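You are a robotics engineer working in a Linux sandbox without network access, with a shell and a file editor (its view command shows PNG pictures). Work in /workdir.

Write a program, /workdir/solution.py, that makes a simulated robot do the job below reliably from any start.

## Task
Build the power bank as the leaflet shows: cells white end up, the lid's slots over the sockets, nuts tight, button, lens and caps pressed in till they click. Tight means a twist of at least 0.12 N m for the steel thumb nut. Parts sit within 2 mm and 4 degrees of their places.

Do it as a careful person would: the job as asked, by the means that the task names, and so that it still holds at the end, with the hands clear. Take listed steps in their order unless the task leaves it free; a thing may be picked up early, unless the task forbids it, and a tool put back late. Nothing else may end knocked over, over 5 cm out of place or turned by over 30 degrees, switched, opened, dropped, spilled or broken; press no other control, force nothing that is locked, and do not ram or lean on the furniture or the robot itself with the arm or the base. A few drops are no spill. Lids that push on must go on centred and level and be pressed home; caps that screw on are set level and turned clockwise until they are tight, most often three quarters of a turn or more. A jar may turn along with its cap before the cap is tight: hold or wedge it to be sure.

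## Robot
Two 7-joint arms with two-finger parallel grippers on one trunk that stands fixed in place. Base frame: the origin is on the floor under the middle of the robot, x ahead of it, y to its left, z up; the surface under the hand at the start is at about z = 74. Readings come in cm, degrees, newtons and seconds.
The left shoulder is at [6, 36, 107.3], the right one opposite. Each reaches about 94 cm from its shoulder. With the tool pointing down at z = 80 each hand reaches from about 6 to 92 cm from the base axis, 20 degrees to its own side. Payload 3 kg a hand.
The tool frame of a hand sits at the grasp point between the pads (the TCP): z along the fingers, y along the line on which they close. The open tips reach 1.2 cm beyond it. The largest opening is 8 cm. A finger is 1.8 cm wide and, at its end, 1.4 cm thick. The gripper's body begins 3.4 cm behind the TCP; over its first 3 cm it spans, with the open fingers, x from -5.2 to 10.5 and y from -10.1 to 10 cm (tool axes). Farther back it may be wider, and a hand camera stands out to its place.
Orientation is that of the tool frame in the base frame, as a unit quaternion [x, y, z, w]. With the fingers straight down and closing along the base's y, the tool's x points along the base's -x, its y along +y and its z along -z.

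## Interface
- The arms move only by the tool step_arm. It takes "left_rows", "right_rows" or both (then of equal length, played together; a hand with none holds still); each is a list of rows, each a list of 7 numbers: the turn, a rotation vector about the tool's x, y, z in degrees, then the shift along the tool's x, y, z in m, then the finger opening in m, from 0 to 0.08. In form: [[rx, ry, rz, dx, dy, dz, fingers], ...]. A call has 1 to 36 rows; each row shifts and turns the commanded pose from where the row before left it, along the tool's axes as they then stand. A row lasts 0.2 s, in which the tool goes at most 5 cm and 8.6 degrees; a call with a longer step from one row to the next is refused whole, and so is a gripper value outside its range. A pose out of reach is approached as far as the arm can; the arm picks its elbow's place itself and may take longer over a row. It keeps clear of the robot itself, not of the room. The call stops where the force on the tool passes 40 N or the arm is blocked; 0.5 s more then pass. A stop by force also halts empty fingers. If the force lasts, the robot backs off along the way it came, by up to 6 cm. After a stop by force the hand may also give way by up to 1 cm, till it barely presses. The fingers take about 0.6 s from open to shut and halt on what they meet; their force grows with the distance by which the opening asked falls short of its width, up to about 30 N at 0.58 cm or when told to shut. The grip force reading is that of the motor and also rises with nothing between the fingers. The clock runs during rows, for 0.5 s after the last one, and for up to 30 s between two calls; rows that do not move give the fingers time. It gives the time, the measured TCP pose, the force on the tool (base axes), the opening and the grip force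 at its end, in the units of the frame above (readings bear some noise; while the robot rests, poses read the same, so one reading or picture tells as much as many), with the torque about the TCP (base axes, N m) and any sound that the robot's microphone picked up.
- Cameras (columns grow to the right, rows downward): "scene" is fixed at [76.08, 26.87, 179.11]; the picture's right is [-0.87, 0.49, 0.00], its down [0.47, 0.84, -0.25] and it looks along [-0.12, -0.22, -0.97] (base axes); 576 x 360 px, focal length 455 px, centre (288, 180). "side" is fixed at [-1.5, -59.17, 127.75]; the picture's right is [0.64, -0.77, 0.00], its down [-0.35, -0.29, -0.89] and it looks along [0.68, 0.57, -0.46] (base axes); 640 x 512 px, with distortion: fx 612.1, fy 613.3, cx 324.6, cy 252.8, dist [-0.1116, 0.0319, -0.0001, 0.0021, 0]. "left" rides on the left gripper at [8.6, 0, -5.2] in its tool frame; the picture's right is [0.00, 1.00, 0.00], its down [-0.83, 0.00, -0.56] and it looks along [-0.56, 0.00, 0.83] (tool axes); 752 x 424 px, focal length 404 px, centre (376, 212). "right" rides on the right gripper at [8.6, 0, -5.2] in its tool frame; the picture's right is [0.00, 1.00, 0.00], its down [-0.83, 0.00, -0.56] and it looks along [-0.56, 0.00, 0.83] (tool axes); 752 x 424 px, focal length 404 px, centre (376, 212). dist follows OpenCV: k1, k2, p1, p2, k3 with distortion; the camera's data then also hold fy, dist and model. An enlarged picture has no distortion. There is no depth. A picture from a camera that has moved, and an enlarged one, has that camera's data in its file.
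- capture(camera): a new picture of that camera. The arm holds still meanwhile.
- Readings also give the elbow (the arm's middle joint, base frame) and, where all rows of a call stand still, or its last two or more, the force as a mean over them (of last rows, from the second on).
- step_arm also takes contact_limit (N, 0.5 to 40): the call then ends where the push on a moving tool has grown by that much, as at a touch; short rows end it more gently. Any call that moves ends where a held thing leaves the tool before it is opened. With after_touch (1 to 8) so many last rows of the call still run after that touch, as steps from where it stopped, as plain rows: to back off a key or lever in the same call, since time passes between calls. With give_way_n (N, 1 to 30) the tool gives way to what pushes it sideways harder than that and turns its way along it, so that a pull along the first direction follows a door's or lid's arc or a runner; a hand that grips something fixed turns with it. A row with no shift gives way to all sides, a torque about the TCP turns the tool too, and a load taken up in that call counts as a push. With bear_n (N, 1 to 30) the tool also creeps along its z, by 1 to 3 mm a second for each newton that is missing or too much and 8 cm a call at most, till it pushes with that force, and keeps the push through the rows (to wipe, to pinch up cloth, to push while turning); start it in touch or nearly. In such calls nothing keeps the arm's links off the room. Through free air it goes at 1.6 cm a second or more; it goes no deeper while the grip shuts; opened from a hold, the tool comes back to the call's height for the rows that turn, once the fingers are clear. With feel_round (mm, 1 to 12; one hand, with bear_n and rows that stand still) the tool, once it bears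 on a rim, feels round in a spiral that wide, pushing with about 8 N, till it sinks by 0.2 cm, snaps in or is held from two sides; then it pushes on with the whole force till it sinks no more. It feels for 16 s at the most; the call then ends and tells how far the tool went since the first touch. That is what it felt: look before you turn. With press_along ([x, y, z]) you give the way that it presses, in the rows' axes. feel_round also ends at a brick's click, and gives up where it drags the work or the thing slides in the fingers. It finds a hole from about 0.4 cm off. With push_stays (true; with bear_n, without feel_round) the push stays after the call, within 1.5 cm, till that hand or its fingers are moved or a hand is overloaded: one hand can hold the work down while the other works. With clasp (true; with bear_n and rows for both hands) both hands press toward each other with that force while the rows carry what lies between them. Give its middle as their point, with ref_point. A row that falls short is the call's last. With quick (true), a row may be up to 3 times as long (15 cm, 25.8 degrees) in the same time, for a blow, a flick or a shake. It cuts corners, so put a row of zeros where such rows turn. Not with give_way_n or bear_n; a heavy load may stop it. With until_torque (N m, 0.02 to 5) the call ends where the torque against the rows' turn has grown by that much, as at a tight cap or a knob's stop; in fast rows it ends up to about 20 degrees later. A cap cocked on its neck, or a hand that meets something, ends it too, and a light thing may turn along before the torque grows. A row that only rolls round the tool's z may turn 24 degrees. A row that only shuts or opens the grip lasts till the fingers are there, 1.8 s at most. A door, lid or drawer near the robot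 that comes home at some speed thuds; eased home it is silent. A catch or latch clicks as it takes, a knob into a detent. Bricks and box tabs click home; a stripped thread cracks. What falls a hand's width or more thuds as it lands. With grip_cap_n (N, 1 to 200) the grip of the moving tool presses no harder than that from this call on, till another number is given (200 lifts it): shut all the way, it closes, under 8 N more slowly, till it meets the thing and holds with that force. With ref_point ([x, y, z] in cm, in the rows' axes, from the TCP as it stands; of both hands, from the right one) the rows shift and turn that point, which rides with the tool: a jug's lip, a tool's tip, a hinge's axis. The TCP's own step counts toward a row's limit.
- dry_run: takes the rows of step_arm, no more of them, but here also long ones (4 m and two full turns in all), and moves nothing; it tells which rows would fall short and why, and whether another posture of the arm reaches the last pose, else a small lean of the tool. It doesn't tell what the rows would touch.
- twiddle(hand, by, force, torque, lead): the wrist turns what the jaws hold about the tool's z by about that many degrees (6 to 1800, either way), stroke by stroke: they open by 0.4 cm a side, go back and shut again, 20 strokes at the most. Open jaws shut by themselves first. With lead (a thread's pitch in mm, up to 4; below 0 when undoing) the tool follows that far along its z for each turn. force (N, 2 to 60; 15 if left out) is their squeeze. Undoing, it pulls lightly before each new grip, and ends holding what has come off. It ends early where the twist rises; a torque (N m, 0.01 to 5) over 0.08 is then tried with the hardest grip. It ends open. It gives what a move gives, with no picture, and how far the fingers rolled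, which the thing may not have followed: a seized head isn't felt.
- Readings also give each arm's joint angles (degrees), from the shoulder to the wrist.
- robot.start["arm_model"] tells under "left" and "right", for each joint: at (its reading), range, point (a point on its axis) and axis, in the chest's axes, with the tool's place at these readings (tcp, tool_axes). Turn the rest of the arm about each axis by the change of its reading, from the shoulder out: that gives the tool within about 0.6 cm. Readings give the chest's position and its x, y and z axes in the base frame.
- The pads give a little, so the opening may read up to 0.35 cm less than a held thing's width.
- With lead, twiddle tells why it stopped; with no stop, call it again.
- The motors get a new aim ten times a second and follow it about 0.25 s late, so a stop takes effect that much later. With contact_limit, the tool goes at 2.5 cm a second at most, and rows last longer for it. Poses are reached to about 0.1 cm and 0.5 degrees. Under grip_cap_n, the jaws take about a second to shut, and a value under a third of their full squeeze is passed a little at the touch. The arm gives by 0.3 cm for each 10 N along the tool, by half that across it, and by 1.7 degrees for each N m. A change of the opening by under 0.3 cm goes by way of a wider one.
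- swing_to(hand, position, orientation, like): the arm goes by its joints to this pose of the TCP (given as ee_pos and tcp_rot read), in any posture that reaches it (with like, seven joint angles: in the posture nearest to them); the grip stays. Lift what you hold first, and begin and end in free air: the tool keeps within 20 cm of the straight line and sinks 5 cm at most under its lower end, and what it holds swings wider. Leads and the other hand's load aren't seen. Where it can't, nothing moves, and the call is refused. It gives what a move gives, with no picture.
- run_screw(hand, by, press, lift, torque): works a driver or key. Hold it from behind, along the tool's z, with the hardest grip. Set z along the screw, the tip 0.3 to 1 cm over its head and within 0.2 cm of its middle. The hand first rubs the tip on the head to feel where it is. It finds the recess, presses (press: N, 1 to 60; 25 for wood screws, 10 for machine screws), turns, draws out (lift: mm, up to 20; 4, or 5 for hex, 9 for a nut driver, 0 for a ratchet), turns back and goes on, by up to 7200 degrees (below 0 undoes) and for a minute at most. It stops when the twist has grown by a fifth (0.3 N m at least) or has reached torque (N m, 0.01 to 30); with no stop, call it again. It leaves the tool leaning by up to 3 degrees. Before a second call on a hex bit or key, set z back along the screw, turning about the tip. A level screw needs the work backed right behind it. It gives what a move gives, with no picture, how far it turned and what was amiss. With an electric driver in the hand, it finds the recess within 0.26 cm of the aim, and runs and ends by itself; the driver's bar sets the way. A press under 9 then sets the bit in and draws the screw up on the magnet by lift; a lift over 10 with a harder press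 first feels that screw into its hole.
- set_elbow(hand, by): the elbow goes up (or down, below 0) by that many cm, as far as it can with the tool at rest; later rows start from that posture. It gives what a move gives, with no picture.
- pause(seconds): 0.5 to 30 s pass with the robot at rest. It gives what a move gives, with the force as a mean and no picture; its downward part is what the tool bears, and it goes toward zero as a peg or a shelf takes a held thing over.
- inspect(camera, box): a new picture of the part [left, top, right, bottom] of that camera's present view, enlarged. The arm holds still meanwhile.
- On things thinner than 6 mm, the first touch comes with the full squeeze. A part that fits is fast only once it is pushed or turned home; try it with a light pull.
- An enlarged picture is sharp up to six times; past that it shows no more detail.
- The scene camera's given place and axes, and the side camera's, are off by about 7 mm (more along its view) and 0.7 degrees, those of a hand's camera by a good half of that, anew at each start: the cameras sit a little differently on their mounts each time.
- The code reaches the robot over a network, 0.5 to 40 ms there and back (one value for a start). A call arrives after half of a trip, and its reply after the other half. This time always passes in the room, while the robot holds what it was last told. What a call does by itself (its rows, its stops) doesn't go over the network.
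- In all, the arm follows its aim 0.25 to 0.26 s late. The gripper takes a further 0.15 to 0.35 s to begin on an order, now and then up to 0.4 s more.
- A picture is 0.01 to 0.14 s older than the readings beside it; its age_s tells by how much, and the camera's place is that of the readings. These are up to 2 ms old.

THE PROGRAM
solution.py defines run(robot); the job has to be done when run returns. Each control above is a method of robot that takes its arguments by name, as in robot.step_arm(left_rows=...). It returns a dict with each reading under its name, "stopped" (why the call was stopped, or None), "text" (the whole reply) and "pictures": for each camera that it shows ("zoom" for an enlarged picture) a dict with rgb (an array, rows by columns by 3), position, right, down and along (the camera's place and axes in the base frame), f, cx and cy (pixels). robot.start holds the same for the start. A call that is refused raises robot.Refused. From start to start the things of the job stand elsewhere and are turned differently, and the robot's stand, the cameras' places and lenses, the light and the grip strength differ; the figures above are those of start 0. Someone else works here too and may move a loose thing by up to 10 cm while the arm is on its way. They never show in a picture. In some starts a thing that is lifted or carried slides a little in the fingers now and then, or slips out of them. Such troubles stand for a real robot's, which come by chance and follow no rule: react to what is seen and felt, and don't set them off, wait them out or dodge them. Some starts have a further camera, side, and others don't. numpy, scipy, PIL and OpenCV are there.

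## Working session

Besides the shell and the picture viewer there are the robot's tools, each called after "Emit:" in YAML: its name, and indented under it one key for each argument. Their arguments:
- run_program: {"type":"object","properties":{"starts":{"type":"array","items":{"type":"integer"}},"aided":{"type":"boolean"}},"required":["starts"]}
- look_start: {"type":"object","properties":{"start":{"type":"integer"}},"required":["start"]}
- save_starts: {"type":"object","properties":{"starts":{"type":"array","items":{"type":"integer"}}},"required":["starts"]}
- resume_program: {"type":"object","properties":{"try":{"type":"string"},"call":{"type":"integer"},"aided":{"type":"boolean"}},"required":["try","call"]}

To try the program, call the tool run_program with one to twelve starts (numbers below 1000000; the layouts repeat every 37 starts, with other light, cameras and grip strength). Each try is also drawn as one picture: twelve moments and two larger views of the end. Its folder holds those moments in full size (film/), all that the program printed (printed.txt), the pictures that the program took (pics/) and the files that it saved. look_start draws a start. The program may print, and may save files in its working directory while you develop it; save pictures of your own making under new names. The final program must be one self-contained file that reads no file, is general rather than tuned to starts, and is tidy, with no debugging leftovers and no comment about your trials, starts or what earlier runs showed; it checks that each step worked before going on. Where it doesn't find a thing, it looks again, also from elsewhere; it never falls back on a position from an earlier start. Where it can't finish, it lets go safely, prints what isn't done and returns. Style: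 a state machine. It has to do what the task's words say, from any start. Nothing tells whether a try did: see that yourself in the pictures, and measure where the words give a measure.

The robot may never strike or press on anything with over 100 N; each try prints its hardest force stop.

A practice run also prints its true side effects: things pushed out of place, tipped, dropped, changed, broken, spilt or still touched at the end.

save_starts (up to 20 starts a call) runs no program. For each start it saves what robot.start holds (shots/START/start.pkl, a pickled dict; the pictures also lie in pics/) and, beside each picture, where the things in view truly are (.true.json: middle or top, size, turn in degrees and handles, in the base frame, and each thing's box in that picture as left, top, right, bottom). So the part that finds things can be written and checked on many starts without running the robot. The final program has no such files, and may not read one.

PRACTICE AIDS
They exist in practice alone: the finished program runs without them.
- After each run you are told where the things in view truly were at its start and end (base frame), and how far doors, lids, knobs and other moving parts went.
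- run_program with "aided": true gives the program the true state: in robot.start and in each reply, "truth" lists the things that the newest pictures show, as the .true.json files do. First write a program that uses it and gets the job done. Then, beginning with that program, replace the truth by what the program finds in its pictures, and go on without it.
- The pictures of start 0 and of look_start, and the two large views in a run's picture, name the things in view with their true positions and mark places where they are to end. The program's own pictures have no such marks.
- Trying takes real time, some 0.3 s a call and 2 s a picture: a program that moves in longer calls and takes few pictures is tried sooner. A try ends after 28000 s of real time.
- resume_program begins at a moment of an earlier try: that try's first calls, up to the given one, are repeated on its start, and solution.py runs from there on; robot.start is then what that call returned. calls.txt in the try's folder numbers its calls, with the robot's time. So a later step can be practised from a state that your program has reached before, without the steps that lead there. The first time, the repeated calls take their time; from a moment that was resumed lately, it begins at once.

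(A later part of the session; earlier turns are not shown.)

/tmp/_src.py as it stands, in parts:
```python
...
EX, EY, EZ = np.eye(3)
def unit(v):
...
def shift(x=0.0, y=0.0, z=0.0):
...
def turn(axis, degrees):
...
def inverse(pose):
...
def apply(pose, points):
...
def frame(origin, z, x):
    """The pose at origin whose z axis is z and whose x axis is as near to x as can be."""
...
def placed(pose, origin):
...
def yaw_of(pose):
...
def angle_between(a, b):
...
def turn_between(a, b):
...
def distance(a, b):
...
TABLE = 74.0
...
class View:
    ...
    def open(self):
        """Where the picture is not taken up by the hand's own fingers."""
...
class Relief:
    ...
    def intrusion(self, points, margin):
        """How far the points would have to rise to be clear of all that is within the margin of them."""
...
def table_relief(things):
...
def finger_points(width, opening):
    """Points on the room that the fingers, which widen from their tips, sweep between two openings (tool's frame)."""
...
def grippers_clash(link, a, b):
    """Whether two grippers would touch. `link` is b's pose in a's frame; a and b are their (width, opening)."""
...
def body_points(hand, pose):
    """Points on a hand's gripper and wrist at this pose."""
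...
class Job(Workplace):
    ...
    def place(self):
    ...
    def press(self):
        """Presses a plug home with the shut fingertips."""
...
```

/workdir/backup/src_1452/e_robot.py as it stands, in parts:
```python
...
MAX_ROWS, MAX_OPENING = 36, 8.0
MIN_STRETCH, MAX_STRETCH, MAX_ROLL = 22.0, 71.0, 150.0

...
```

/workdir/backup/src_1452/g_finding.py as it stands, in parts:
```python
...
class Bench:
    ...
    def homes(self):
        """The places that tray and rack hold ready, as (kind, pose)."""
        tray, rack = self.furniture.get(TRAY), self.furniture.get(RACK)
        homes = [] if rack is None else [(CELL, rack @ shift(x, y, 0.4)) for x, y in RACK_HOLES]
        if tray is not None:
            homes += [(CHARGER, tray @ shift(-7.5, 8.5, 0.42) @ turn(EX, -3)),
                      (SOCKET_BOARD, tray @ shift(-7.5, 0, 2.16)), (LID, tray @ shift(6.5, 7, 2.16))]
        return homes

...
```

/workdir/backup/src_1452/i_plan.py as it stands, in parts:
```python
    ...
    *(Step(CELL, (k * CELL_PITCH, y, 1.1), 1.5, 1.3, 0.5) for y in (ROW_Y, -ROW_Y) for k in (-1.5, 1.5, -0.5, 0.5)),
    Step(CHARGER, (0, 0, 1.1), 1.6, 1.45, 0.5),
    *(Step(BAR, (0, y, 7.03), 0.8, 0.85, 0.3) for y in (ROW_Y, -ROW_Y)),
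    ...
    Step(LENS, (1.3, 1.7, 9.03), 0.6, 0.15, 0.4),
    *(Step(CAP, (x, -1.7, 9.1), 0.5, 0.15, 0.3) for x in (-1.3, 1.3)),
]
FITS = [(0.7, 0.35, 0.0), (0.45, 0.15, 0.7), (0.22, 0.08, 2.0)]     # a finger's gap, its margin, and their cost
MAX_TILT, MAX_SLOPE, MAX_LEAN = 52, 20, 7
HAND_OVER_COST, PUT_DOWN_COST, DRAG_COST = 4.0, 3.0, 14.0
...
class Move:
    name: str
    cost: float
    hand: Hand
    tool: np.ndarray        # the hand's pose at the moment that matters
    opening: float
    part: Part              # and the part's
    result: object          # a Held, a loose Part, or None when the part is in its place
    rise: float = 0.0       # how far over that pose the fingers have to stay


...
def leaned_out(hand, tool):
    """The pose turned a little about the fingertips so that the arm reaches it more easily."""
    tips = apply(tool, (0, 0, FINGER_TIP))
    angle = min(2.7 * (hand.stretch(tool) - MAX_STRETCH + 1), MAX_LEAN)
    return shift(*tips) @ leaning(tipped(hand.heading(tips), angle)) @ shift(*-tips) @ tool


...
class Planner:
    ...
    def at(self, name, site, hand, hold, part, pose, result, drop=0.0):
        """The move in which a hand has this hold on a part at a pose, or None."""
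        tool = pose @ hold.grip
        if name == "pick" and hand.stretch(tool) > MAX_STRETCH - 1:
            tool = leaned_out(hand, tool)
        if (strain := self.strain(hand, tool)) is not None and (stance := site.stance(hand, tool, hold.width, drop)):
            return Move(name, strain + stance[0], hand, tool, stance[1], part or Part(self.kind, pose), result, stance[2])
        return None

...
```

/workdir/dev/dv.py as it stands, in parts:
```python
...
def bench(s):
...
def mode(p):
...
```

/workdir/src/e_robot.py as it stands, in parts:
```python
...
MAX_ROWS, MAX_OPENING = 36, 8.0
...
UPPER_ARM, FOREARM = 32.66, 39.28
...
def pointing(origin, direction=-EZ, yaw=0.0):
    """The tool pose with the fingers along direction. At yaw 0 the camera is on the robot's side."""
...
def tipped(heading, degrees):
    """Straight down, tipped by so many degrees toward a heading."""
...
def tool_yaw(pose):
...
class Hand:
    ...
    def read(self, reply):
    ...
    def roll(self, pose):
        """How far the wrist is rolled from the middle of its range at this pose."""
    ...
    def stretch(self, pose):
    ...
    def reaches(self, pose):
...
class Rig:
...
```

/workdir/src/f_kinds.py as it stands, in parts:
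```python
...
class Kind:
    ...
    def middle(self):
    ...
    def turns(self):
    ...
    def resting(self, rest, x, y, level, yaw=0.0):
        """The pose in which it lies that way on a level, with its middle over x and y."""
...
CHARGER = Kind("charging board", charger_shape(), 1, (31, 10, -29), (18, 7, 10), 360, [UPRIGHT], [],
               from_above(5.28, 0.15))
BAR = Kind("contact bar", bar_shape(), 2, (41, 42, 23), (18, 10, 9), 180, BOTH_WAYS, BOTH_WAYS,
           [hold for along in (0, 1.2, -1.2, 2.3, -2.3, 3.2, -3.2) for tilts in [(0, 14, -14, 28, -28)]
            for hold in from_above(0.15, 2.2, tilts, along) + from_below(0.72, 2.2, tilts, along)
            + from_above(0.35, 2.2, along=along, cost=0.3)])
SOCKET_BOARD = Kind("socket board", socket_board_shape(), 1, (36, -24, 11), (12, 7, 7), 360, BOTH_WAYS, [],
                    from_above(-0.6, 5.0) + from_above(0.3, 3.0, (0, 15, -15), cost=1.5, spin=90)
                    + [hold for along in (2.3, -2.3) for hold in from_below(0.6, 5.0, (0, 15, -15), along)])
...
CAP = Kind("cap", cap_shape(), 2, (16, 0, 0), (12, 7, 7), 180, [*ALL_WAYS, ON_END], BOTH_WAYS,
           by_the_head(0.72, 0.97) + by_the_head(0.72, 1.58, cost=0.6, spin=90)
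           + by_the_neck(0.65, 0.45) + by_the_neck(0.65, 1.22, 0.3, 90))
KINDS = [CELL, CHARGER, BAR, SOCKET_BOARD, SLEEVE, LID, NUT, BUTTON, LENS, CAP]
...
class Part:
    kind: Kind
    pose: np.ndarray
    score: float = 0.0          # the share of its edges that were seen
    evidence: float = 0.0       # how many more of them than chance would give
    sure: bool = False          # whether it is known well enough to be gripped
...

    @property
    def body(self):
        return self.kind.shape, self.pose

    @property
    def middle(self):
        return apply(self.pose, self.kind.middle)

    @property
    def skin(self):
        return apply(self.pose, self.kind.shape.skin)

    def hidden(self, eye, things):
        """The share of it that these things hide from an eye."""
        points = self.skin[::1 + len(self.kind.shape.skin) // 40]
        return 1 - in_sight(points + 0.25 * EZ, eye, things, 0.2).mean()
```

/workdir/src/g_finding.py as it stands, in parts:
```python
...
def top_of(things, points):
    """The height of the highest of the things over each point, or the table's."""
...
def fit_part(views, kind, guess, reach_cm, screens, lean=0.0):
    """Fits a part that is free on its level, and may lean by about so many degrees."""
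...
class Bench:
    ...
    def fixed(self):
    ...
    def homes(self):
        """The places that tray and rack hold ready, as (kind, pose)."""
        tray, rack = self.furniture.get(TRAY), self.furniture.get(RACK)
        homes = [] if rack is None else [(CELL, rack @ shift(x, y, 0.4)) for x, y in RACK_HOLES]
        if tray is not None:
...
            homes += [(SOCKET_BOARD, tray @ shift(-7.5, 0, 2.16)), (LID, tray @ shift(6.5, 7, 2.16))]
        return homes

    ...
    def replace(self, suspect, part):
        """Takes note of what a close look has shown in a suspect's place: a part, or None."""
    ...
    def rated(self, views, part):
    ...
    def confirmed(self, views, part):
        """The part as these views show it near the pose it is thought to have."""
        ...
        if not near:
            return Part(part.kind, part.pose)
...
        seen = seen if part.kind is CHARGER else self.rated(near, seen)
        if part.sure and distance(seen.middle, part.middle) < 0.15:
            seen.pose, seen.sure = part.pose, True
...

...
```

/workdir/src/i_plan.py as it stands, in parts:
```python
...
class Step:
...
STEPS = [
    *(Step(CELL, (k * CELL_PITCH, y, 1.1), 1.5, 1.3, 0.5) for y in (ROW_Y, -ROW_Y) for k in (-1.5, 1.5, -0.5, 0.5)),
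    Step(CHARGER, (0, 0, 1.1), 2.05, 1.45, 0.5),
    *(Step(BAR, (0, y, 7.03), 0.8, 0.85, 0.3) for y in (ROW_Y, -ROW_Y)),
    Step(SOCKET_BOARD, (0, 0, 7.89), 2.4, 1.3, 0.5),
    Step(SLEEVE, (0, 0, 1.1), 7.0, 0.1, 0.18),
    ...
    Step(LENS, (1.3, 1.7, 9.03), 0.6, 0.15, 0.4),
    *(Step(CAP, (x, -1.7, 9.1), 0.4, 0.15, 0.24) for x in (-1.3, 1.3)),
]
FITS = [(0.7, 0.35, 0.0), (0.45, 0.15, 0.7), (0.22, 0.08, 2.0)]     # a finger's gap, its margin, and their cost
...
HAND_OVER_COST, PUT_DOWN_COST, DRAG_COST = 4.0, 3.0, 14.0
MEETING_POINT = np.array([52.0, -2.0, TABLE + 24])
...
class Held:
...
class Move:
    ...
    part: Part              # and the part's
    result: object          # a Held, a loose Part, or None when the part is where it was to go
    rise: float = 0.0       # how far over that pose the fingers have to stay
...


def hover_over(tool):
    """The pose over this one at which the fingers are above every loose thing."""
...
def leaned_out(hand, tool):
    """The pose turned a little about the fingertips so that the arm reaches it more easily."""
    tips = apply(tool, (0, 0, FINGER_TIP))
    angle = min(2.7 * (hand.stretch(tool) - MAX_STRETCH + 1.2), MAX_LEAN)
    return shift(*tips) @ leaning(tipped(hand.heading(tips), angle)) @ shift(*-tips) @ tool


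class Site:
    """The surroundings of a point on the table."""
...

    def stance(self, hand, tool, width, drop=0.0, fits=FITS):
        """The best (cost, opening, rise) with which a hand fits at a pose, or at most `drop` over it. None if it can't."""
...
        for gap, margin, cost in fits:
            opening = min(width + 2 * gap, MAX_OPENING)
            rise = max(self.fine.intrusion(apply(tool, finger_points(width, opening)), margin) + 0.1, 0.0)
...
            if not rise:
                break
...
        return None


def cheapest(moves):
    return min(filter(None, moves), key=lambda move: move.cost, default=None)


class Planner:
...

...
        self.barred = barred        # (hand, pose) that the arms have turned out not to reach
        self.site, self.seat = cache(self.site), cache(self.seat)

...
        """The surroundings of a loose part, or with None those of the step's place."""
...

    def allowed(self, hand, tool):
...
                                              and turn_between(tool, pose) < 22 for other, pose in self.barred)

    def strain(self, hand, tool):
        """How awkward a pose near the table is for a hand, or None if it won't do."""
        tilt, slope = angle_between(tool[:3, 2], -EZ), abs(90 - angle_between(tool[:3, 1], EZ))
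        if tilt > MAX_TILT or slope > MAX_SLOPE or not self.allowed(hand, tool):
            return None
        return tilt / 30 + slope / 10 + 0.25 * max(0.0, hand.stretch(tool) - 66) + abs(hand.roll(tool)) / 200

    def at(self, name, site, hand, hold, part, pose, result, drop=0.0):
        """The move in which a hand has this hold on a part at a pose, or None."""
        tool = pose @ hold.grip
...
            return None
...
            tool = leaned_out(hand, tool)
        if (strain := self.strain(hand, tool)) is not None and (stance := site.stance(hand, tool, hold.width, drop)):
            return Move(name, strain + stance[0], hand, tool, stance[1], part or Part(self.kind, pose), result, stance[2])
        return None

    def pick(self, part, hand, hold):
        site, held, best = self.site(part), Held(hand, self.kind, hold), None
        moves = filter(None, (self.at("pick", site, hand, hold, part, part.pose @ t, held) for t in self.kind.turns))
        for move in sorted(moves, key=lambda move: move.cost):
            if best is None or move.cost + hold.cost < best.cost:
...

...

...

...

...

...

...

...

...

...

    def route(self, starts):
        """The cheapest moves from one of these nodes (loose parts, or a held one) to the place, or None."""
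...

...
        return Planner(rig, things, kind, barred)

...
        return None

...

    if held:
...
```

```bash
cd /workdir; python3 - <<'EOF'
def sub(p,a,b,n=1):
    s=open(p).read(); assert a in s,(p,a); open(p,'w').write(s.replace(a,b) if n==0 else s.replace(a,b,n))
p='src/g_finding.py'
s=open(p).read()
a=s.index("        seen = fit_part(near, part.kind, part.pose, 0.25"); b=s.index("        if part.sure and distance(seen.middle")
s=s[:a]+'''        seen = fit_part(near, part.kind, part.pose, 0.25, self.fixed())
        seen = seen if part.kind is CHARGER else self.rated(near, seen)
'''+s[b:]
s=s.replace('''            homes += [(CHARGER, tray @ shift(-7.5, 8.5, 0.42) @ turn(EX, -3)),
                      (SOCKET_BOARD''','''            homes += [(CHARGER, tray @ shift(-7.5, 8.5, 0.4) @ turn(EX, lean)) for lean in (-3.3, 3.3)]
            homes += [(SOCKET_BOARD''')
open(p,'w').write(s)
sub('src/e_robot.py','22.0, 71.0, 150.0','24.0, 71.2, 150.0')

p='src/i_plan.py'
s=open(p).read()
s=s.replace("Step(CHARGER, (0, 0, 1.1), 1.6, 1.45, 0.5)","Step(CHARGER, (0, 0, 1.1), 2.05, 1.45, 0.5)")
s=s.replace("Step(CAP, (x, -1.7, 9.1), 0.5, 0.15, 0.3)","Step(CAP, (x, -1.7, 9.1), 0.4, 0.15, 0.24)")
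s=s.replace('''MAX_TILT, MAX_SLOPE, MAX_LEAN = 52, 20, 7''','''BODY_MARGINS = [(0.75, 0.0), (0.5, 2.0)]                            # the gripper's margin, and its cost
MAX_TILT, MAX_SLOPE, MAX_LEAN = 52, 20, 10''')
s=s.replace("MAX_STRETCH - 1:","MAX_STRETCH - 1.2:").replace("- MAX_STRETCH + 1), MAX_LEAN","- MAX_STRETCH + 1.2), MAX_LEAN")
a=s.index("    def stance("); b=s.index("def cheapest(")
s=s[:a]+'''    def stance(self, hand, tool, width, drop=0.0, fits=FITS):
        """The best (cost, opening, rise) with which a hand fits at a pose, or at most `drop` over it. None if it can't."""
        fingers = []
        for gap, margin, cost in fits:
            opening = min(width + 2 * gap, MAX_OPENING)
            rise = max(self.fine.intrusion(apply(tool, finger_points(width, opening)), margin) + 0.1, 0.0)
            fingers += [(cost, opening, rise)] * int(rise <= drop)
            if not rise:
                break
        body = body_points(hand, tool) if fingers else None
        for margin, extra in BODY_MARGINS if fingers else []:
            if (least := self.coarse.intrusion(body, margin) + 0.15) <= drop:
                return min((cost + extra + 2.5 * max(rise, least), opening, max(rise, least)) for cost, opening, rise in fingers)
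        return None


'''+s[b:]
a=s.index("class Planner:")
s=s[:a]+'''class Planner:
    """Plans for parts of one kind: to a step's place or, with no step, out of the way to a bare patch of the table."""

    def __init__(self, rig, things, kind, barred=(), step=None, place=None):
        self.rig, self.things, self.kind, self.step, self.place = rig, things, kind, step, place
        self.barred = barred        # (hand, pose) that the arms have turned out not to reach
        self.site, self.seat = cache(self.site), cache(self.seat)

    def site(self, part, radius=12):
        """The surroundings of a loose part, or with None those of the step's place."""
        if part is None:
            return Site(self.things, self.place[:3, 3])
        return Site([thing for thing in self.things if thing[1] is not part.pose], part.middle, radius)

    def allowed(self, hand, tool):
        return hand.reaches(tool) and not any(hand is other and distance(tool[:2, 3], pose[:2, 3]) < 2.5
                                              and turn_between(tool, pose) < 22 for other, pose in self.barred)

    def strain(self, hand, tool):
        """How awkward a pose near the table is for a hand, or None if it won't do."""
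        tilt, slope = angle_between(tool[:3, 2], -EZ), abs(90 - angle_between(tool[:3, 1], EZ))
        if tilt > MAX_TILT or slope > MAX_SLOPE or not self.allowed(hand, tool):
            return None
        return tilt / 30 + slope / 10 + 0.25 * max(0.0, hand.stretch(tool) - 66) + abs(hand.roll(tool)) / 200

    def at(self, name, site, hand, hold, part, pose, result, drop=0.0):
        """The move in which a hand has this hold on a part at a pose, or None."""
        tool = pose @ hold.grip
        if tool[2, 2] > -0.5:
            return None
        if name == "pick" and hand.stretch(tool) > MAX_STRETCH - 1.2:
            tool = leaned_out(hand, tool)
        if (strain := self.strain(hand, tool)) is not None and (stance := site.stance(hand, tool, hold.width, drop)):
            return Move(name, strain + stance[0], hand, tool, stance[1], part or Part(self.kind, pose), result, stance[2])
        return None

    def pick(self, part, hand, hold):
        site, held, best = self.site(part), Held(hand, self.kind, hold), None
        moves = filter(None, (self.at("pick", site, hand, hold, part, part.pose @ t, held) for t in self.kind.turns))
        for move in sorted(moves, key=lambda move: move.cost):
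            if best is None or move.cost + hold.cost < best.cost:
                move.cost += hold.cost + 3 * part.hidden((hover_over(move.tool) @ hand.mount)[:3, 3], site.things)
                best = cheapest([best, move])
        return best

    def easy_to_pick(self, part, limit):
        return any((move := self.pick(part, hand, hold)) and move.cost < limit
                   for hold in sorted(self.kind.holds, key=lambda hold: hold.cost) if hold.cost < limit
                   for hand in self.rig.hands)

    def seat(self, hand, hold, target=None):
        if not self.step or not hold.seats:
            return None
        poses = [self.place @ t for t in self.kind.turns] if target is None else [target.pose]
        drop = self.step.drop + (0 if hold in self.kind.holds else 0.25)     # a hold as it turned out gets some leeway
        return cheapest(self.at("seat", self.site(None), hand, hold, None, pose, None, drop) for pose in poses)

    @cached_property
    def free_site(self):
        """The middle of the widest bare patch of table that both hands reach, and its surroundings."""
        relief = table_relief(self.things)
        spots = np.array(list(itertools.product(range(40, 66), range(-26, 22))), float)
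        column, row = np.round((spots - relief.corner) / relief.pitch).astype(int).T
        low, tall = (cv2.distanceTransform(np.uint8(relief.widened[0] < height), cv2.DIST_L2, 5)[row, column] * relief.pitch
                     for height in (0.1, 3.5))
        room = 2 * np.minimum(low, 4.5 + self.kind.size / 2) + np.minimum(tall, 14)
        spot = spots[np.argmax(room - 0.1 * np.linalg.norm(spots - (52, -4), axis=1))]
        return spot, Site(self.things, spot)

    def put_down(self, held, rest):
        spot, site = self.free_site
        steady = any(rest is park for park in self.kind.parks)
        parts = [Part(self.kind, self.kind.resting(rest, *spot, TABLE, yaw), 1.0, sure=steady) for yaw in range(0, 360, 15)]
        move = cheapest(self.at("put_down", site, held.hand, held.hold, part, part.pose, part if self.step else None, 0.15)
                        for part in parts if site.fine.intrusion(part.skin, 1.0) < 0.05)
        if move:
            move.cost += PUT_DOWN_COST + 2 * (not steady)
        return move

    def hand_over(self, held, hold):
        giver, taker = held.hand, self.rig.other(held.hand)
        own, other = ((round(h.width, 2), min(h.width + 1.2, MAX_OPENING)) for h in (held.hold, hold))
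        grips = [grip for t in self.kind.turns if (grip := t @ hold.grip)[:3, 2] @ held.hold.grip[:3, 2] < -0.05]
        grips.sort(key=lambda grip: 2 * grip[:3, 2] @ held.hold.grip[:3, 2] - grip[:3, 0] @ held.hold.grip[:3, 0])
        for grip in grips[:5:2] if len(grips) > 4 else grips:
            if not grippers_clash(inverse(held.hold.grip) @ grip, own, other):
                apart = angle_between(grip[:3, 2], held.hold.grip[:3, 2])
                across = giver.side * (grip[:3, 2] - held.hold.grip[:3, 2])
                level = frame(MEETING_POINT, EY, -EX) @ inverse(frame(self.kind.middle, across, held.hold.grip[:3, 0]))
                moves = []
                for angle in range(0, 360, 15):
                    pose = shift(*MEETING_POINT) @ turn(EY, angle) @ shift(*-MEETING_POINT) @ level
                    tools = [(giver, pose @ held.hold.grip), (taker, pose @ grip)]
                    if all(tool[2, 2] < 0.15 and abs(tool[0, 2]) < 0.6 and abs(hand.roll(tool)) < 130
                           and self.allowed(hand, tool) for hand, tool in tools):
                        cost = sum(abs(tool_yaw(tool)) / 150 + abs(tool[0, 2]) for _, tool in tools) + (180 - apart) / 60
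                        moves.append(Move("hand_over", HAND_OVER_COST + hold.cost + cost, taker, pose @ grip, other[1],
                                          Part(self.kind, pose), Held(taker, self.kind, hold)))
                if moves:
                    return cheapest(moves)
        return None

    def presses(self, site, part):
        """The poses in which a hand can rest its shut fingertips on a part, as (cost, hand, pose, lever), best first."""
        found = []
        leans = [-EZ, *(tipped(heading, tilt) for tilt in (12, 24, 36) for heading in range(0, 360, 45))]
        for direction, yaw in itertools.product(leans, range(0, 360, 45)):
            tool = pointing((0, 0, 0), direction, yaw + (yaw_of(part.pose) if direction[2] == -1 else 0))
            tips = apply(tool, finger_points(0.0, 0.0))
            lowest = tips[tips[:, 2] < tips[:, 2].min() + 0.02].mean(0)
            for along in (0, 1.5, -1.5, 3, -3) if self.kind is BAR else (0,):
                lever = along * part.pose[:3, 0]
                point = np.r_[(part.middle + lever)[:2], top_of([part.body], (part.middle + lever)[None])[0]]
                pose = placed(tool, point - lowest)
                found += [(strain + 0.3 * abs(along), hand, pose, lever) for hand in self.rig.hands
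                          if (strain := self.strain(hand, pose)) is not None and site.stance(hand, pose, 0.0, fits=SHUT)]
        return sorted(found, key=lambda press: press[0])

    def drag(self, part):
        """Slides a flat part under the fingertips, in one or two straight legs, to where it can be gripped."""
        site, skin = self.site(part, 26), part.skin
        presses = self.presses(site, part)
        stuck = max(site.fine.intrusion(skin, 0), 0) + 0.1
        rest = max(self.kind.rests, key=lambda rest: rest[2, :3] @ part.pose[2, :3])
        holds = sorted((hold for hold in self.kind.holds if (rest @ hold.grip)[2, 2] < -0.8), key=lambda hold: hold.cost)
        heading = yaw_of(part.pose @ inverse(rest))

        def legs(start, step, lengths):
            for way in (turn(EZ, heading + angle)[:3, 0] for angle in range(0, 360, step)):
                free = itertools.takewhile(lambda t: site.fine.intrusion(skin + start + t * way, 0) < stuck, np.arange(0.5, 20, 0.5))
                yield from (t * way for t in free if t in lengths)

        @cache
        def ending(x, y):
            end = Part(self.kind, self.kind.resting(rest, part.middle[0] + x, part.middle[1] + y, TABLE, heading), 1.0)
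            return site.fine.intrusion(end.skin, 0.7) < 0.05 and any(
                (move := self.at("pick", site, hand, hold, end, end.pose @ t, None)) and move.cost < 2.8
                for hold in holds[:4 if self.kind.small else 14] for hand in self.rig.hands for t in self.kind.turns[::3]) and end

        firsts = [np.zeros(3), *legs(np.zeros(3), 45, (3, 6, 9))] if presses else []
        ways = [(first, first + second) for first in firsts for second in legs(first, 15, (3, 4.5, 6, 9, 12, 15, 18))]
        for first, whole in sorted(ways, key=lambda way: distance(*way) + np.linalg.norm(way[0]) + 6 * way[0].any()):
            if end := ending(*np.round(whole[:2])):
                slide = first if first.any() else whole
                for cost, hand, tool, _ in sorted(presses[:60], key=lambda press: press[0] - 0.2 * press[3] @ unit(slide)):
                    if all(self.allowed(hand, pose) and site.stance(hand, pose, 0.0, fits=SHUT)
                           for pose in (shift(*(t * slide)) @ tool for t in (1, 0.6, 0.3))):
                        return Move("drag", DRAG_COST + cost, hand, tool, 0.0, part, end, slide=slide)
        return None

    def outlook(self, node):
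        """A lower bound of what it still costs to get a part in."""
        if node is None:
            return 0.0
        move = isinstance(node, Held) and self.seat(node.hand, node.hold)
        return min(move.cost if move else math.inf, self.least + PUT_DOWN_COST * isinstance(node, Held))

    @cached_property
    def least(self):
        move = cheapest(self.seat(hand, hold) for hand in self.rig.hands for hold in self.kind.holds)
        return move.cost if move else 0.0

    def options(self, node):
        """What may follow on a node, as (its least cost, what it leads to, the function that works it out)."""
        if isinstance(node, Held):
            yield 0.0, None, partial(self.seat, node.hand, node.hold)
            for k, rest in enumerate(self.kind.rests):
                yield PUT_DOWN_COST + self.least, k if self.step else None, partial(self.put_down, node, rest)
            for hold in self.kind.holds:
                held = Held(self.rig.other(node.hand), self.kind, hold)
                yield HAND_OVER_COST + hold.cost + self.outlook(held), (held.hand, hold), partial(self.hand_over, node, hold)
        else:
            for hand, hold in itertools.product(self.rig.hands, self.kind.holds):
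                yield hold.cost + self.outlook(Held(hand, self.kind, hold)), (hand, hold), partial(self.pick, node, hand, hold)
            if np.ptp(node.skin[:, 2]) < 2.4 and any(pose is node.pose for _, pose in self.things):
                yield DRAG_COST, node, partial(self.drag, node)

'''+s[s.index("    def route(self, starts):"):]
s=s.replace('''    rise: float = 0.0       # how far over that pose the fingers have to stay
''','''    rise: float = 0.0       # how far over that pose the fingers have to stay
    slide: np.ndarray = None
''')
s=s.replace("BODY_MARGINS = [","SHUT = [(0.0, 0.12, 0.0)]\nBODY_MARGINS = [")
s=s.replace("or None when the part is in its place","or None when the part is where it was to go")
s=s.rstrip()+'''


def next_route(rig, bench, steps, datum, held, barred):
    """The moves to make next: those that rescue a part which the growing bank would hem in, else those of the first step."""
    def planner(kind, without=None):
        things = bench.things(but=without)
        if kind is steps[0].kind:
            return Planner(rig, things, kind, barred, steps[0], datum @ shift(*steps[0].place))
        return Planner(rig, things + [(BANK, bench.base @ shift())] * 0, kind, barred)

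    def route_for(parts):
        kind = parts[0].kind
        if route := planner(kind).route(parts):
            return route
        gaps = {other: min(distance(other.middle, part.middle) for part in parts) for other in bench.loose if other not in parts}
        for other in sorted(gaps, key=gaps.get)[:3]:
            if gaps[other] < 15 and planner(kind, other).route(parts) and (route := planner(other.kind).route([other])):
                return route
        return None

    def doomed(part):
        before = list(itertools.takewhile(lambda step: step.kind is not part.kind, steps))
        if part.doomed is None:
            later = [other.body for other in bench.loose if KINDS.index(other.kind) >= KINDS.index(part.kind)]
            bank = [(step.kind.shape, datum @ shift(*step.place)) for step in before]
            part.doomed = (distance(part.middle[:2], datum[:2, 3]) < 22 and (part.kind.small or part.kind is BAR)
                           and not Planner(rig, bench.fixed() + bank + later, part.kind).easy_to_pick(part, 4.5))
        return part.doomed and any(not step.kind.small for step in before)

    if held:
        return planner(held.kind).route([held])
    rescues = (route_for([part]) for part in bench.loose if part.sure and doomed(part))
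    return next(filter(None, rescues), None) or route_for([part for part in bench.loose if part.kind is steps[0].kind])

'''
s=s.replace("things + [(BANK, bench.base @ shift())] * 0","things")
open(p,'w').write(s)
sub('src/f_kinds.py','''to be gripped
''','''to be gripped
    doomed: bool = None         # whether the finished bank would leave no room to grip it, once that is worked out
''')
EOF
cat > dev/tplan.py <<'EOF'
exec(open('/workdir/dev/dv.py').read())
class FakeRobot:
    start=dict(pictures={h:dict(f=403.7,cx=376,cy=212,rgb=np.zeros((424,752,3))) for h in('left','right')},**{h+k:v for h in('left','right') for k,v in(('_ee_pos',[42,40,108]),('_tcp_rot',[0,1,0,0]),('_width',8),('_joint angles',[0]*7))})
def desc(m): return f"{m.name[:4]}{m.hand.name[0].upper()}"+(f"t{angle_between(m.tool[:3,2],-EZ):.0f}" if angle_between(m.tool[:3,2],-EZ)>5 else '')+(f"^{m.rise:.2f}" if m.rise>.01 else '')+(f"{m.slide[:2].round().astype(int).tolist()}" if m.name=='drag' else '')
def simulate(s,verbose,B=None,first=0):
    B=B or bench(s); rig=Rig(FakeRobot); out=[s]; T=time.time(); steps=STEPS[first:]; n=0
    for p in B.loose: p.sure=True
    while steps and n<60:
        step=steps[0]; n+=1
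        t=time.time(); own=[p for p in B.loose if p.kind is step.kind]; r=own and next_route(rig,B,steps,B.base,None,[])
        if not r:
            out.append(f"**{step.kind.name} NONE {[(mode(p),p.middle.round(1).tolist()) for p in own]}({time.time()-t:.0f}s)"); B.loose=[p for p in B.loose if p not in own[:1]]
        else:
            p=r[0].part; B.loose.remove(p); cost=sum(m.cost for m in r)
            if verbose or p.kind is not step.kind or r[0].name=='drag' or cost>9.5 or time.time()-t>4: out.append(f"{'' if p.kind is step.kind else f'@{20-len(steps)}:'}{p.kind.name[:4]}{mode(p)}:"+'>'.join(map(desc,r))+f"={cost:.1f}"+(f"({time.time()-t:.0f}s)" if time.time()-t>3 else ''))
            if r[0].name=='drag':
                q=Part(p.kind,shift(*r[0].slide)@p.pose if distance((p.middle+r[0].slide)[:2],r[0].result.middle[:2])>1 else r[0].result.pose,sure=True); B.loose.append(q); continue
            if r[-1].name=='put_down': r[-1].part.sure=True; B.loose.append(r[-1].part); continue
        B.built.append(Part(step.kind,B.base@shift(*step.place))); steps=steps[1:]
    print(*out,f'{time.time()-T:.0f}s',flush=True)
if __name__=='__main__' and sys.argv[0].endswith('tplan.py'):
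    for s in sys.argv[1:]: simulate(abs(int(s)),int(s)<0)
EOF
export OMP_NUM_THREADS=1; (timeout 550 python3 dev/tplan.py 185 186 187 188 189 190 191 192 193 194 195 196 > /tmp/a.txt 2>&1 &) ; timeout 550 python3 dev/tplan.py 197 198 199 200 201 202 203 204 205 206 207 208 > /tmp/b.txt 2>&1; sleep 5; cat /tmp/a.txt /tmp/b.txt
```

```text
185 cont+z:dragRt12[2, -9]>pickR>seatR^0.61=17.9 6s
186 **cap NONE [('+z', [78.2, -5.0, 74.6])](0s) 9s
187 @0:cap+z:pickLt6>put_Lt7=5.4 **contact bar NONE [('+z', [71.4, -49.8, 74.4]), ('+z', [94.3, -37.8, 74.4])](2s) **contact bar NONE [('+z', [94.3, -37.8, 74.4])](0s) 8s
188 6s
189 cont+z:pickLt28>put_Lt28>pickR>seatR^0.61=10.0 5s
190 cell+z:pickLt21>put_Lt15>pickR>seatR^1.25=10.5 7s
191 @0:char+z:pickR>put_R=6.4 @0:cont+z~8:dragR[3, 0]>pickRt14>put_Rt14=20.6 @0:cont+z~8:dragRt12[6, 1]>pickRt14>put_Rt14=21.3 9s
192 @0:nut+z:dragRt24[-1, 3]>pickLt7>put_L=22.6 @0:nut+z:pickR>put_R=4.4 cont+z:dragRt24[-6, 1]>pickR>seatR^0.61=19.5 slee+y:pickLt50>put_Lt40>pickL>seatL=11.1 9s
193 @0:cap-z:pickL>put_L=4.2 @9:sock+z:pickR>put_R=6.8 @9:lens-z:pickRt40>put_Rt40=10.0 25s
194 **nut NONE [('+y~34', [95.7, 57.5, 74.9])](0s) 6s
195 @0:cap+z:dragRt12[3, 1]>pickRt10>put_Rt7=20.8 @0:cap+z:dragRt12[3, 1]>pickRt12>put_Rt7=21.5 6s
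196 @0:lens-z:pickRt7>put_Rt7=4.4 **cell NONE [](0s) 5s
197 @0:cont+z:pickR>put_R=3.8 cont+z:dragRt12[1, -4]>pickR>seatR^0.61=19.7 6s
198 cell+z:pickLt42>put_Lt40>pickR>seatR^1.25=12.7 **cap NONE [('+y', [74.1, -14.8, 74.5])](1s) 18s
199 **nut NONE [('+z', [66.9, 8.5, 74.6])](1s) 26s
200 @0:lens-z:pickRt17>put_Rt7=7.8 cell+z:pickRt23>put_Rt15>pickR>seatR^1.25=10.8 cap+z:pickLt28>put_Lt28>pickR>seatR=9.6 7s
201 **nut NONE [('+y', [97.2, -41.5, 74.9])](0s) 5s
202 cell+z:pickRt13>put_Rt7>pickR>seatR^1.25=9.7 cont+z~40:dragR[-1, 3]>pickR>seatR^0.32=19.3 **contact bar NONE [('-z', [87.6, -24.0, 74.4])](1s) cap+z:pickRt40>put_Rt40>pickR>seatR=10.9 25s
203 @0:cont+z:dragLt24[0, 3]>pickL>put_L=20.2 @0:cap-z:dragLt36[-3, 0]>pickL>put_L=19.8 @0:nut-z:pickL>put_L=6.2 @0:cont+z:pickL>put_L=4.3 @0:cap-z:pickL>put_L=3.4 7s
204 5s
205 @0:cont+z:dragR[-3, 0]>pickRt14>put_Rt14=22.2 **cell NONE [](0s) nut+y:pickR>handLt48>put_Lt7>pickR>seatR=13.0 **nut NONE [](0s) 7s
206 @0:slee+z:pickR>put_R=3.2 @0:cap+z:dragR[-3, 1]>pickR>put_R=17.9 cell+z:pickLt33>put_Lt28>pickR>seatR^1.25=12.1 cell+z:pickRt32>put_Rt28>pickR>seatR^1.25=12.3 lens+y:pickL>handRt82>seatRt28=11.2 **cap NONE [('+z', [93.3, -48.5, 74.6])](0s) 7s
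207 butt-z:pickRt40>handLt90>seatLt28=10.8 **cap NONE [](0s) 5s
208 @0:lens-z:pickRt28>put_Rt28=8.8 **nut NONE [('+y', [72.0, -22.1, 74.9])](1s) 21s
```

```bash
cd /workdir; wc -l src/*.py; ls dev; ls | head -80
```

```text
   101 src/a_geometry.py
   156 src/b_shapes.py
   128 src/c_models.py
   281 src/d_vision.py
   197 src/e_robot.py
   168 src/f_kinds.py
   230 src/g_finding.py
    87 src/h_room.py
   331 src/i_plan.py
   137 src/j_looking.py
   397 src/k_job.py
  2213 total
M0.pkl
M1.pkl
dbg.py
dv.py
e1.py
e10.py
e11.py
e12.py
e13.py
e14.py
e15.py
e16.py
e17.py
e18.py
e19.py
e2.py
e20.py
e21.py
e22.py
e23.py
e24.py
e25.py
e3.py
e4.py
e5.py
e6.py
e7.py
e8.py
e9.py
grid.py
lg
lib0.py
lk.py
m0.npy
m0b.npy
mk
mkb.py
mock.py
mont.py
o.py
old.py
t1.py
t10.py
t11.py
t12.py
t13.py
t2.py
t3.py
t4.py
t5.py
t6.py
t7.py
t8.py
t9.py
tclose.py
tfind.py
tplan.py
xl.py
__pycache__
backup
data
dev
pics
runs
shots
solution.py
src
start0
v
```

```bash
cd /workdir; cat src/a_geometry.py src/e_robot.py
```

```text
import heapq
import itertools
import math
from collections import Counter
from dataclasses import dataclass
from functools import cache, cached_property, lru_cache, partial

import cv2
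import numpy as np
from scipy.optimize import least_squares
from scipy.spatial import ConvexHull
from scipy.spatial.transform import Rotation

cv2.setNumThreads(1)

# ----------------------------------------------------------------------------------------------
# Geometry. Lengths are in cm, angles in degrees, poses are 4 x 4 matrices.
# ----------------------------------------------------------------------------------------------

EX, EY, EZ = np.eye(3)


def unit(v):
    return np.asarray(v, float) / max(math.hypot(*v), 1e-12)


def shift(x=0.0, y=0.0, z=0.0):
    pose = np.eye(4)
    pose[:3, 3] = x, y, z
    return pose


def turn(axis, degrees):
    pose = np.eye(4)
    pose[:3, :3] = cv2.Rodrigues(unit(axis) * math.radians(degrees))[0]
    return pose


def twist(six):
    """The pose made of a shift (three numbers) and a rotation vector (three more)."""
    pose = shift(*six[:3])
    pose[:3, :3] = cv2.Rodrigues(np.radians(np.asarray(six[3:], float)))[0]
    return pose


def untwist(pose):
    return np.r_[pose[:3, 3], Rotation.from_matrix(pose[:3, :3]).as_rotvec(degrees=True)]


def inverse(pose):
    out = np.eye(4)
    out[:3, :3] = pose[:3, :3].T
    out[:3, 3] = -pose[:3, :3].T @ pose[:3, 3]
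    return out


def apply(pose, points):
    return np.asarray(points, float) @ pose[:3, :3].T + pose[:3, 3]


def frame(origin, z, x):
    """The pose at origin whose z axis is z and whose x axis is as near to x as can be."""
    z = unit(z)
    x = unit(np.asarray(x, float) - z * np.dot(x, z))
    pose = shift(*origin)
    pose[:3, :3] = np.array([x, np.cross(z, x), z]).T
    return pose


def placed(pose, origin):
    out = pose.copy()
    out[:3, 3] = origin
    return out


def raised(pose, by):
    return shift(0, 0, by) @ pose


def flat(x, y, z, yaw):
    return shift(x, y, z) @ turn(EZ, yaw)


def yaw_of(pose):
    return math.degrees(math.atan2(pose[1, 0], pose[0, 0]))


def angle_between(a, b):
    return math.degrees(math.acos(max(-1.0, min(unit(a) @ unit(b), 1.0))))


def turn_between(a, b):
    return float(np.linalg.norm(untwist(inverse(a) @ b)[3:]))


def wrap(degrees, period=360.0):
    return (degrees + period / 2) % period - period / 2


def distance(a, b):
    return math.dist(a, b)
# ----------------------------------------------------------------------------------------------
# The robot's hands
# ----------------------------------------------------------------------------------------------

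DOWN = frame((0, 0, 0), -EZ, -EX)
MAX_ROWS, MAX_OPENING = 36, 8.0
MIN_STRETCH, MAX_STRETCH, MAX_ROLL = 24.0, 71.2, 150.0
UPPER_ARM, FOREARM = 32.66, 39.28


def leaning(direction):
    """The least turn that takes straight down to this direction."""
    return turn(np.cross(-EZ, direction), angle_between(-EZ, direction))


def pointing(origin, direction=-EZ, yaw=0.0):
    """The tool pose with the fingers along direction. At yaw 0 the camera is on the robot's side."""
    return placed(leaning(direction) @ turn(EZ, yaw) @ DOWN, origin)


def tipped(heading, degrees):
    """Straight down, tipped by so many degrees toward a heading."""
    return (turn(EZ, heading) @ turn(EY, -degrees))[:3, :3] @ -EZ


def tool_yaw(pose):
    return yaw_of(inverse(leaning(pose[:3, 2])) @ pose @ inverse(DOWN))


def row_between(a, b, opening):
    step = untwist(inverse(a) @ b)
    return [*map(float, step[3:]), *map(float, step[:3] / 100), float(np.clip(opening, 0, MAX_OPENING)) / 100]


class Hand:
    def __init__(self, rig, name):
        self.rig, self.name = rig, name
        self.side = 1 if name == "left" else -1
        self.shoulder = np.array([6.0, 36.0 * self.side, 107.3])
        self.read(rig.robot.start)
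        picture = rig.robot.start["pictures"][name]
        self.mount = twist([8.645, 0, -5.24, -26.82, -26.82, 87.1])     # the camera's design place, until calibrated
        self.lens = {key: picture[key] for key in ("f", "cx", "cy")}
        self.picture_size = np.array(picture["rgb"].shape[1::-1])
        self.aim, self.opening = self.pose, min(self.width, MAX_OPENING)

    def read(self, reply):
        self.pose = shift(*reply[f"{self.name}_ee_pos"])
        self.pose[:3, :3] = Rotation.from_quat(reply[f"{self.name}_tcp_rot"]).as_matrix()
        self.width = reply[f"{self.name}_width"]
        self.joints = reply[f"{self.name}_joint angles"]

    def heading(self, point):
        return math.degrees(math.atan2(point[1] - self.shoulder[1], point[0] - self.shoulder[0]))

    def roll(self, pose):
        """How far the wrist is rolled from the middle of its range at this pose."""
        return wrap(tool_yaw(pose) - self.heading(pose[:3, 3]) + 45 * self.side)

    def wrist(self, pose):
        """The middle of the wrist joint at this pose."""
        flange = pose[:3, 3] - 20.8 * pose[:3, 2]
        inward = self.shoulder - flange
        return flange + 8.8 * unit(inward - (inward @ pose[:3, 2]) * pose[:3, 2])

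    def stretch(self, pose):
        return distance(self.wrist(pose), self.shoulder)

    def reaches(self, pose):
        return MIN_STRETCH < self.stretch(pose) < MAX_STRETCH and abs(self.roll(pose)) < MAX_ROLL

    def posture(self, pose):
        """About the joint angles that put the tool at this pose with the elbow upright."""
        def corner(a, b, opposite):
            return math.degrees(math.acos(np.clip((a * a + b * b - opposite * opposite) / (2 * a * b), -1, 1)))

        wrist, span = self.wrist(pose), self.stretch(pose)
        heading = self.heading(wrist)
        shoulder = angle_between(wrist - self.shoulder, EZ) - corner(UPPER_ARM, span, FOREARM) - 14.6
        elbow = 206.8 - corner(UPPER_ARM, FOREARM, span)
        lean = 90 - angle_between(pose[:3, 2], turn(EZ, heading)[:3, 0])
        return [-self.side * heading, shoulder, 0.0, elbow, 0.0, 180 - shoulder - elbow - lean, self.side * self.roll(pose) - 45]

    def may_tangle(self, poses):
        """Whether the shoulder is wound up, or would wind up on this way, as it does where the upper arm is upright."""
        tilts = [self.joints[1], *(self.posture(pose)[1] for pose in poses)]
        return abs(self.joints[2]) > 65 or (min(tilts) < 8 and distance(poses[0][:2, 3], poses[-1][:2, 3]) > 6)

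    def swing(self, goal):
        """Goes to the goal by the joints, into a plain posture. Returns why it was stopped, or None."""
        reply = self.rig.call("swing_to", hand=self.name, position=goal[:3, 3].tolist(), like=self.posture(goal),
                              orientation=Rotation.from_matrix(goal[:3, :3]).as_quat().tolist())
        self.aim = self.pose if reply["stopped"] else goal
        return reply["stopped"]

    def line(self, start, goal, pace=4.8, degrees=8.0):
        """Poses along a straight way, with the wrist rolling inside its range."""
        yaws = [self.roll(p) + self.heading(p[:3, 3]) - 45 * self.side for p in (start, goal)]
        if abs(wrap(yaws[1] - yaws[0])) < 15:
            yaws[1] = yaws[0] + wrap(yaws[1] - yaws[0])
        leans = [untwist(leaning(p[:3, 2]))[3:] for p in (start, goal)]
        swing = abs(yaws[1] - yaws[0]) + distance(*leans)
        count = max(1, math.ceil(distance(start[:3, 3], goal[:3, 3]) / pace - 1e-6), math.ceil(swing / degrees))
        return [placed(twist([0, 0, 0, *(leans[0] + t * (leans[1] - leans[0]))])
                       @ turn(EZ, yaws[0] + t * (yaws[1] - yaws[0])) @ DOWN,
                       start[:3, 3] + t * (goal[:3, 3] - start[:3, 3])) for t in np.arange(1, count + 1) / count]

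    def way(self, *goals, **pace):
        poses = [self.aim]
        for goal in goals:
            poses += self.line(poses[-1], goal, **pace)
        return poses[1:]

    def move(self, *goals, opening=None, rest=1, pace=4.8, **options):
        """Goes through the goals and rests some rows. Returns why it was stopped, or None."""
        if opening is not None:
            self.opening = opening
        poses = self.way(*goals, pace=pace)
        return self.rig.play({self: poses + [poses[-1] if poses else self.aim] * rest}, **options)

    def settle(self, goal, point=(0, 0, 0), within=0.05, **options):
        """Goes to the goal, and corrects the aim till a point of the tool is where it should be."""
        stopped = self.move(goal, rest=2, **options)
        for share in (0.85, 0.5, 0.4, 0.4):
            miss = apply(self.pose, point) - apply(goal, point)
            if stopped or np.abs(miss).max() < within or np.abs(miss).max() > 1:
                break
            self.aim = shift(*(share * miss)) @ self.aim
            stopped = self.move(goal, **options)
        return stopped

    def grip(self, force):
        self.move(opening=0, grip_cap_n=force)

    def can_go(self, *goals):
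        poses = [self.aim, *self.way(*goals, pace=25, degrees=30)]
        rows = [row_between(a, b, self.opening) for a, b in zip(poses, poses[1:])]
        return "every row is in reach" in self.rig.robot.dry_run(**{f"{self.name}_rows": rows})["text"]

    def seeing(self, target, away, direction=-EZ, yaw=0.0):
        """The tool pose from which the camera looks at the target from so far away."""
        camera = pointing((0, 0, 0), direction, yaw) @ self.mount
        return pointing(np.asarray(target) - away * camera[:3, 2] - camera[:3, 3], direction, yaw)

    def picture(self, box=None):
        if box is None:
            picture = self.rig.robot.capture(camera=self.name)["pictures"][self.name]
        else:
            picture = self.rig.robot.inspect(camera=self.name, box=[int(b) for b in box])["pictures"]["zoom"]
        return View(picture, self.pose, self.mount, [(finger_solids(self.width), self.pose)])

    def zoom(self, points, margin_cm=0.0):
        """A picture enlarged so that it just holds the points."""
        seen = apply(inverse(self.pose @ self.mount), np.atleast_2d(points))
        pixels = [self.lens["cx"], self.lens["cy"]] + self.lens["f"] * seen[:, :2] / np.maximum(seen[:, 2:], 1)
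        half = np.ptp(pixels, axis=0) / 2 + margin_cm * self.lens["f"] / max(seen[:, 2].mean(), 1)
        half = np.clip((half / self.picture_size).max(), 1 / 12, 1 / 2) * self.picture_size
        middle = np.clip((pixels.min(0) + pixels.max(0)) / 2, half, self.picture_size - half)
        return self.picture(np.r_[middle - half, middle + half])


class Rig:
    def __init__(self, robot):
        self.robot = robot
        self.reply = robot.start
        self.left, self.right = self.hands = [Hand(self, "left"), Hand(self, "right")]

    def other(self, hand):
        return self.right if hand is self.left else self.left

    def call(self, control, **arguments):
        self.reply = getattr(self.robot, control)(**arguments)
        for hand in self.hands:
            hand.read(self.reply)
        return self.reply

    def play(self, ways, **options):
        """Plays a list of poses for one hand or for both. Returns why it was stopped, or None."""
        count = max(map(len, ways.values()))
        for first in range(0, count, MAX_ROWS):
            rows = {}
            for hand, way in ways.items():
                poses = [hand.aim] + (way + way[-1:] * (count - len(way)))[first:first + MAX_ROWS]
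                rows[f"{hand.name}_rows"] = [row_between(a, b, hand.opening) for a, b in zip(poses, poses[1:])]
                hand.aim = poses[-1]
            stopped = self.call("step_arm", **rows, **options)["stopped"]
            if not stopped and "bear_n" not in options and any(distance(h.aim[:3, 3], h.pose[:3, 3]) > 2 for h in ways):
                stopped = "the arm fell short"
            if stopped or "bear_n" in options:
                for hand in ways:
                    kept_turn = "row's line" in str(stopped) and turn_between(hand.aim, hand.pose) < 0.8
                    hand.aim = placed(hand.aim, hand.pose[:3, 3]) if kept_turn else hand.pose
            if stopped:
                return stopped
        return None
```

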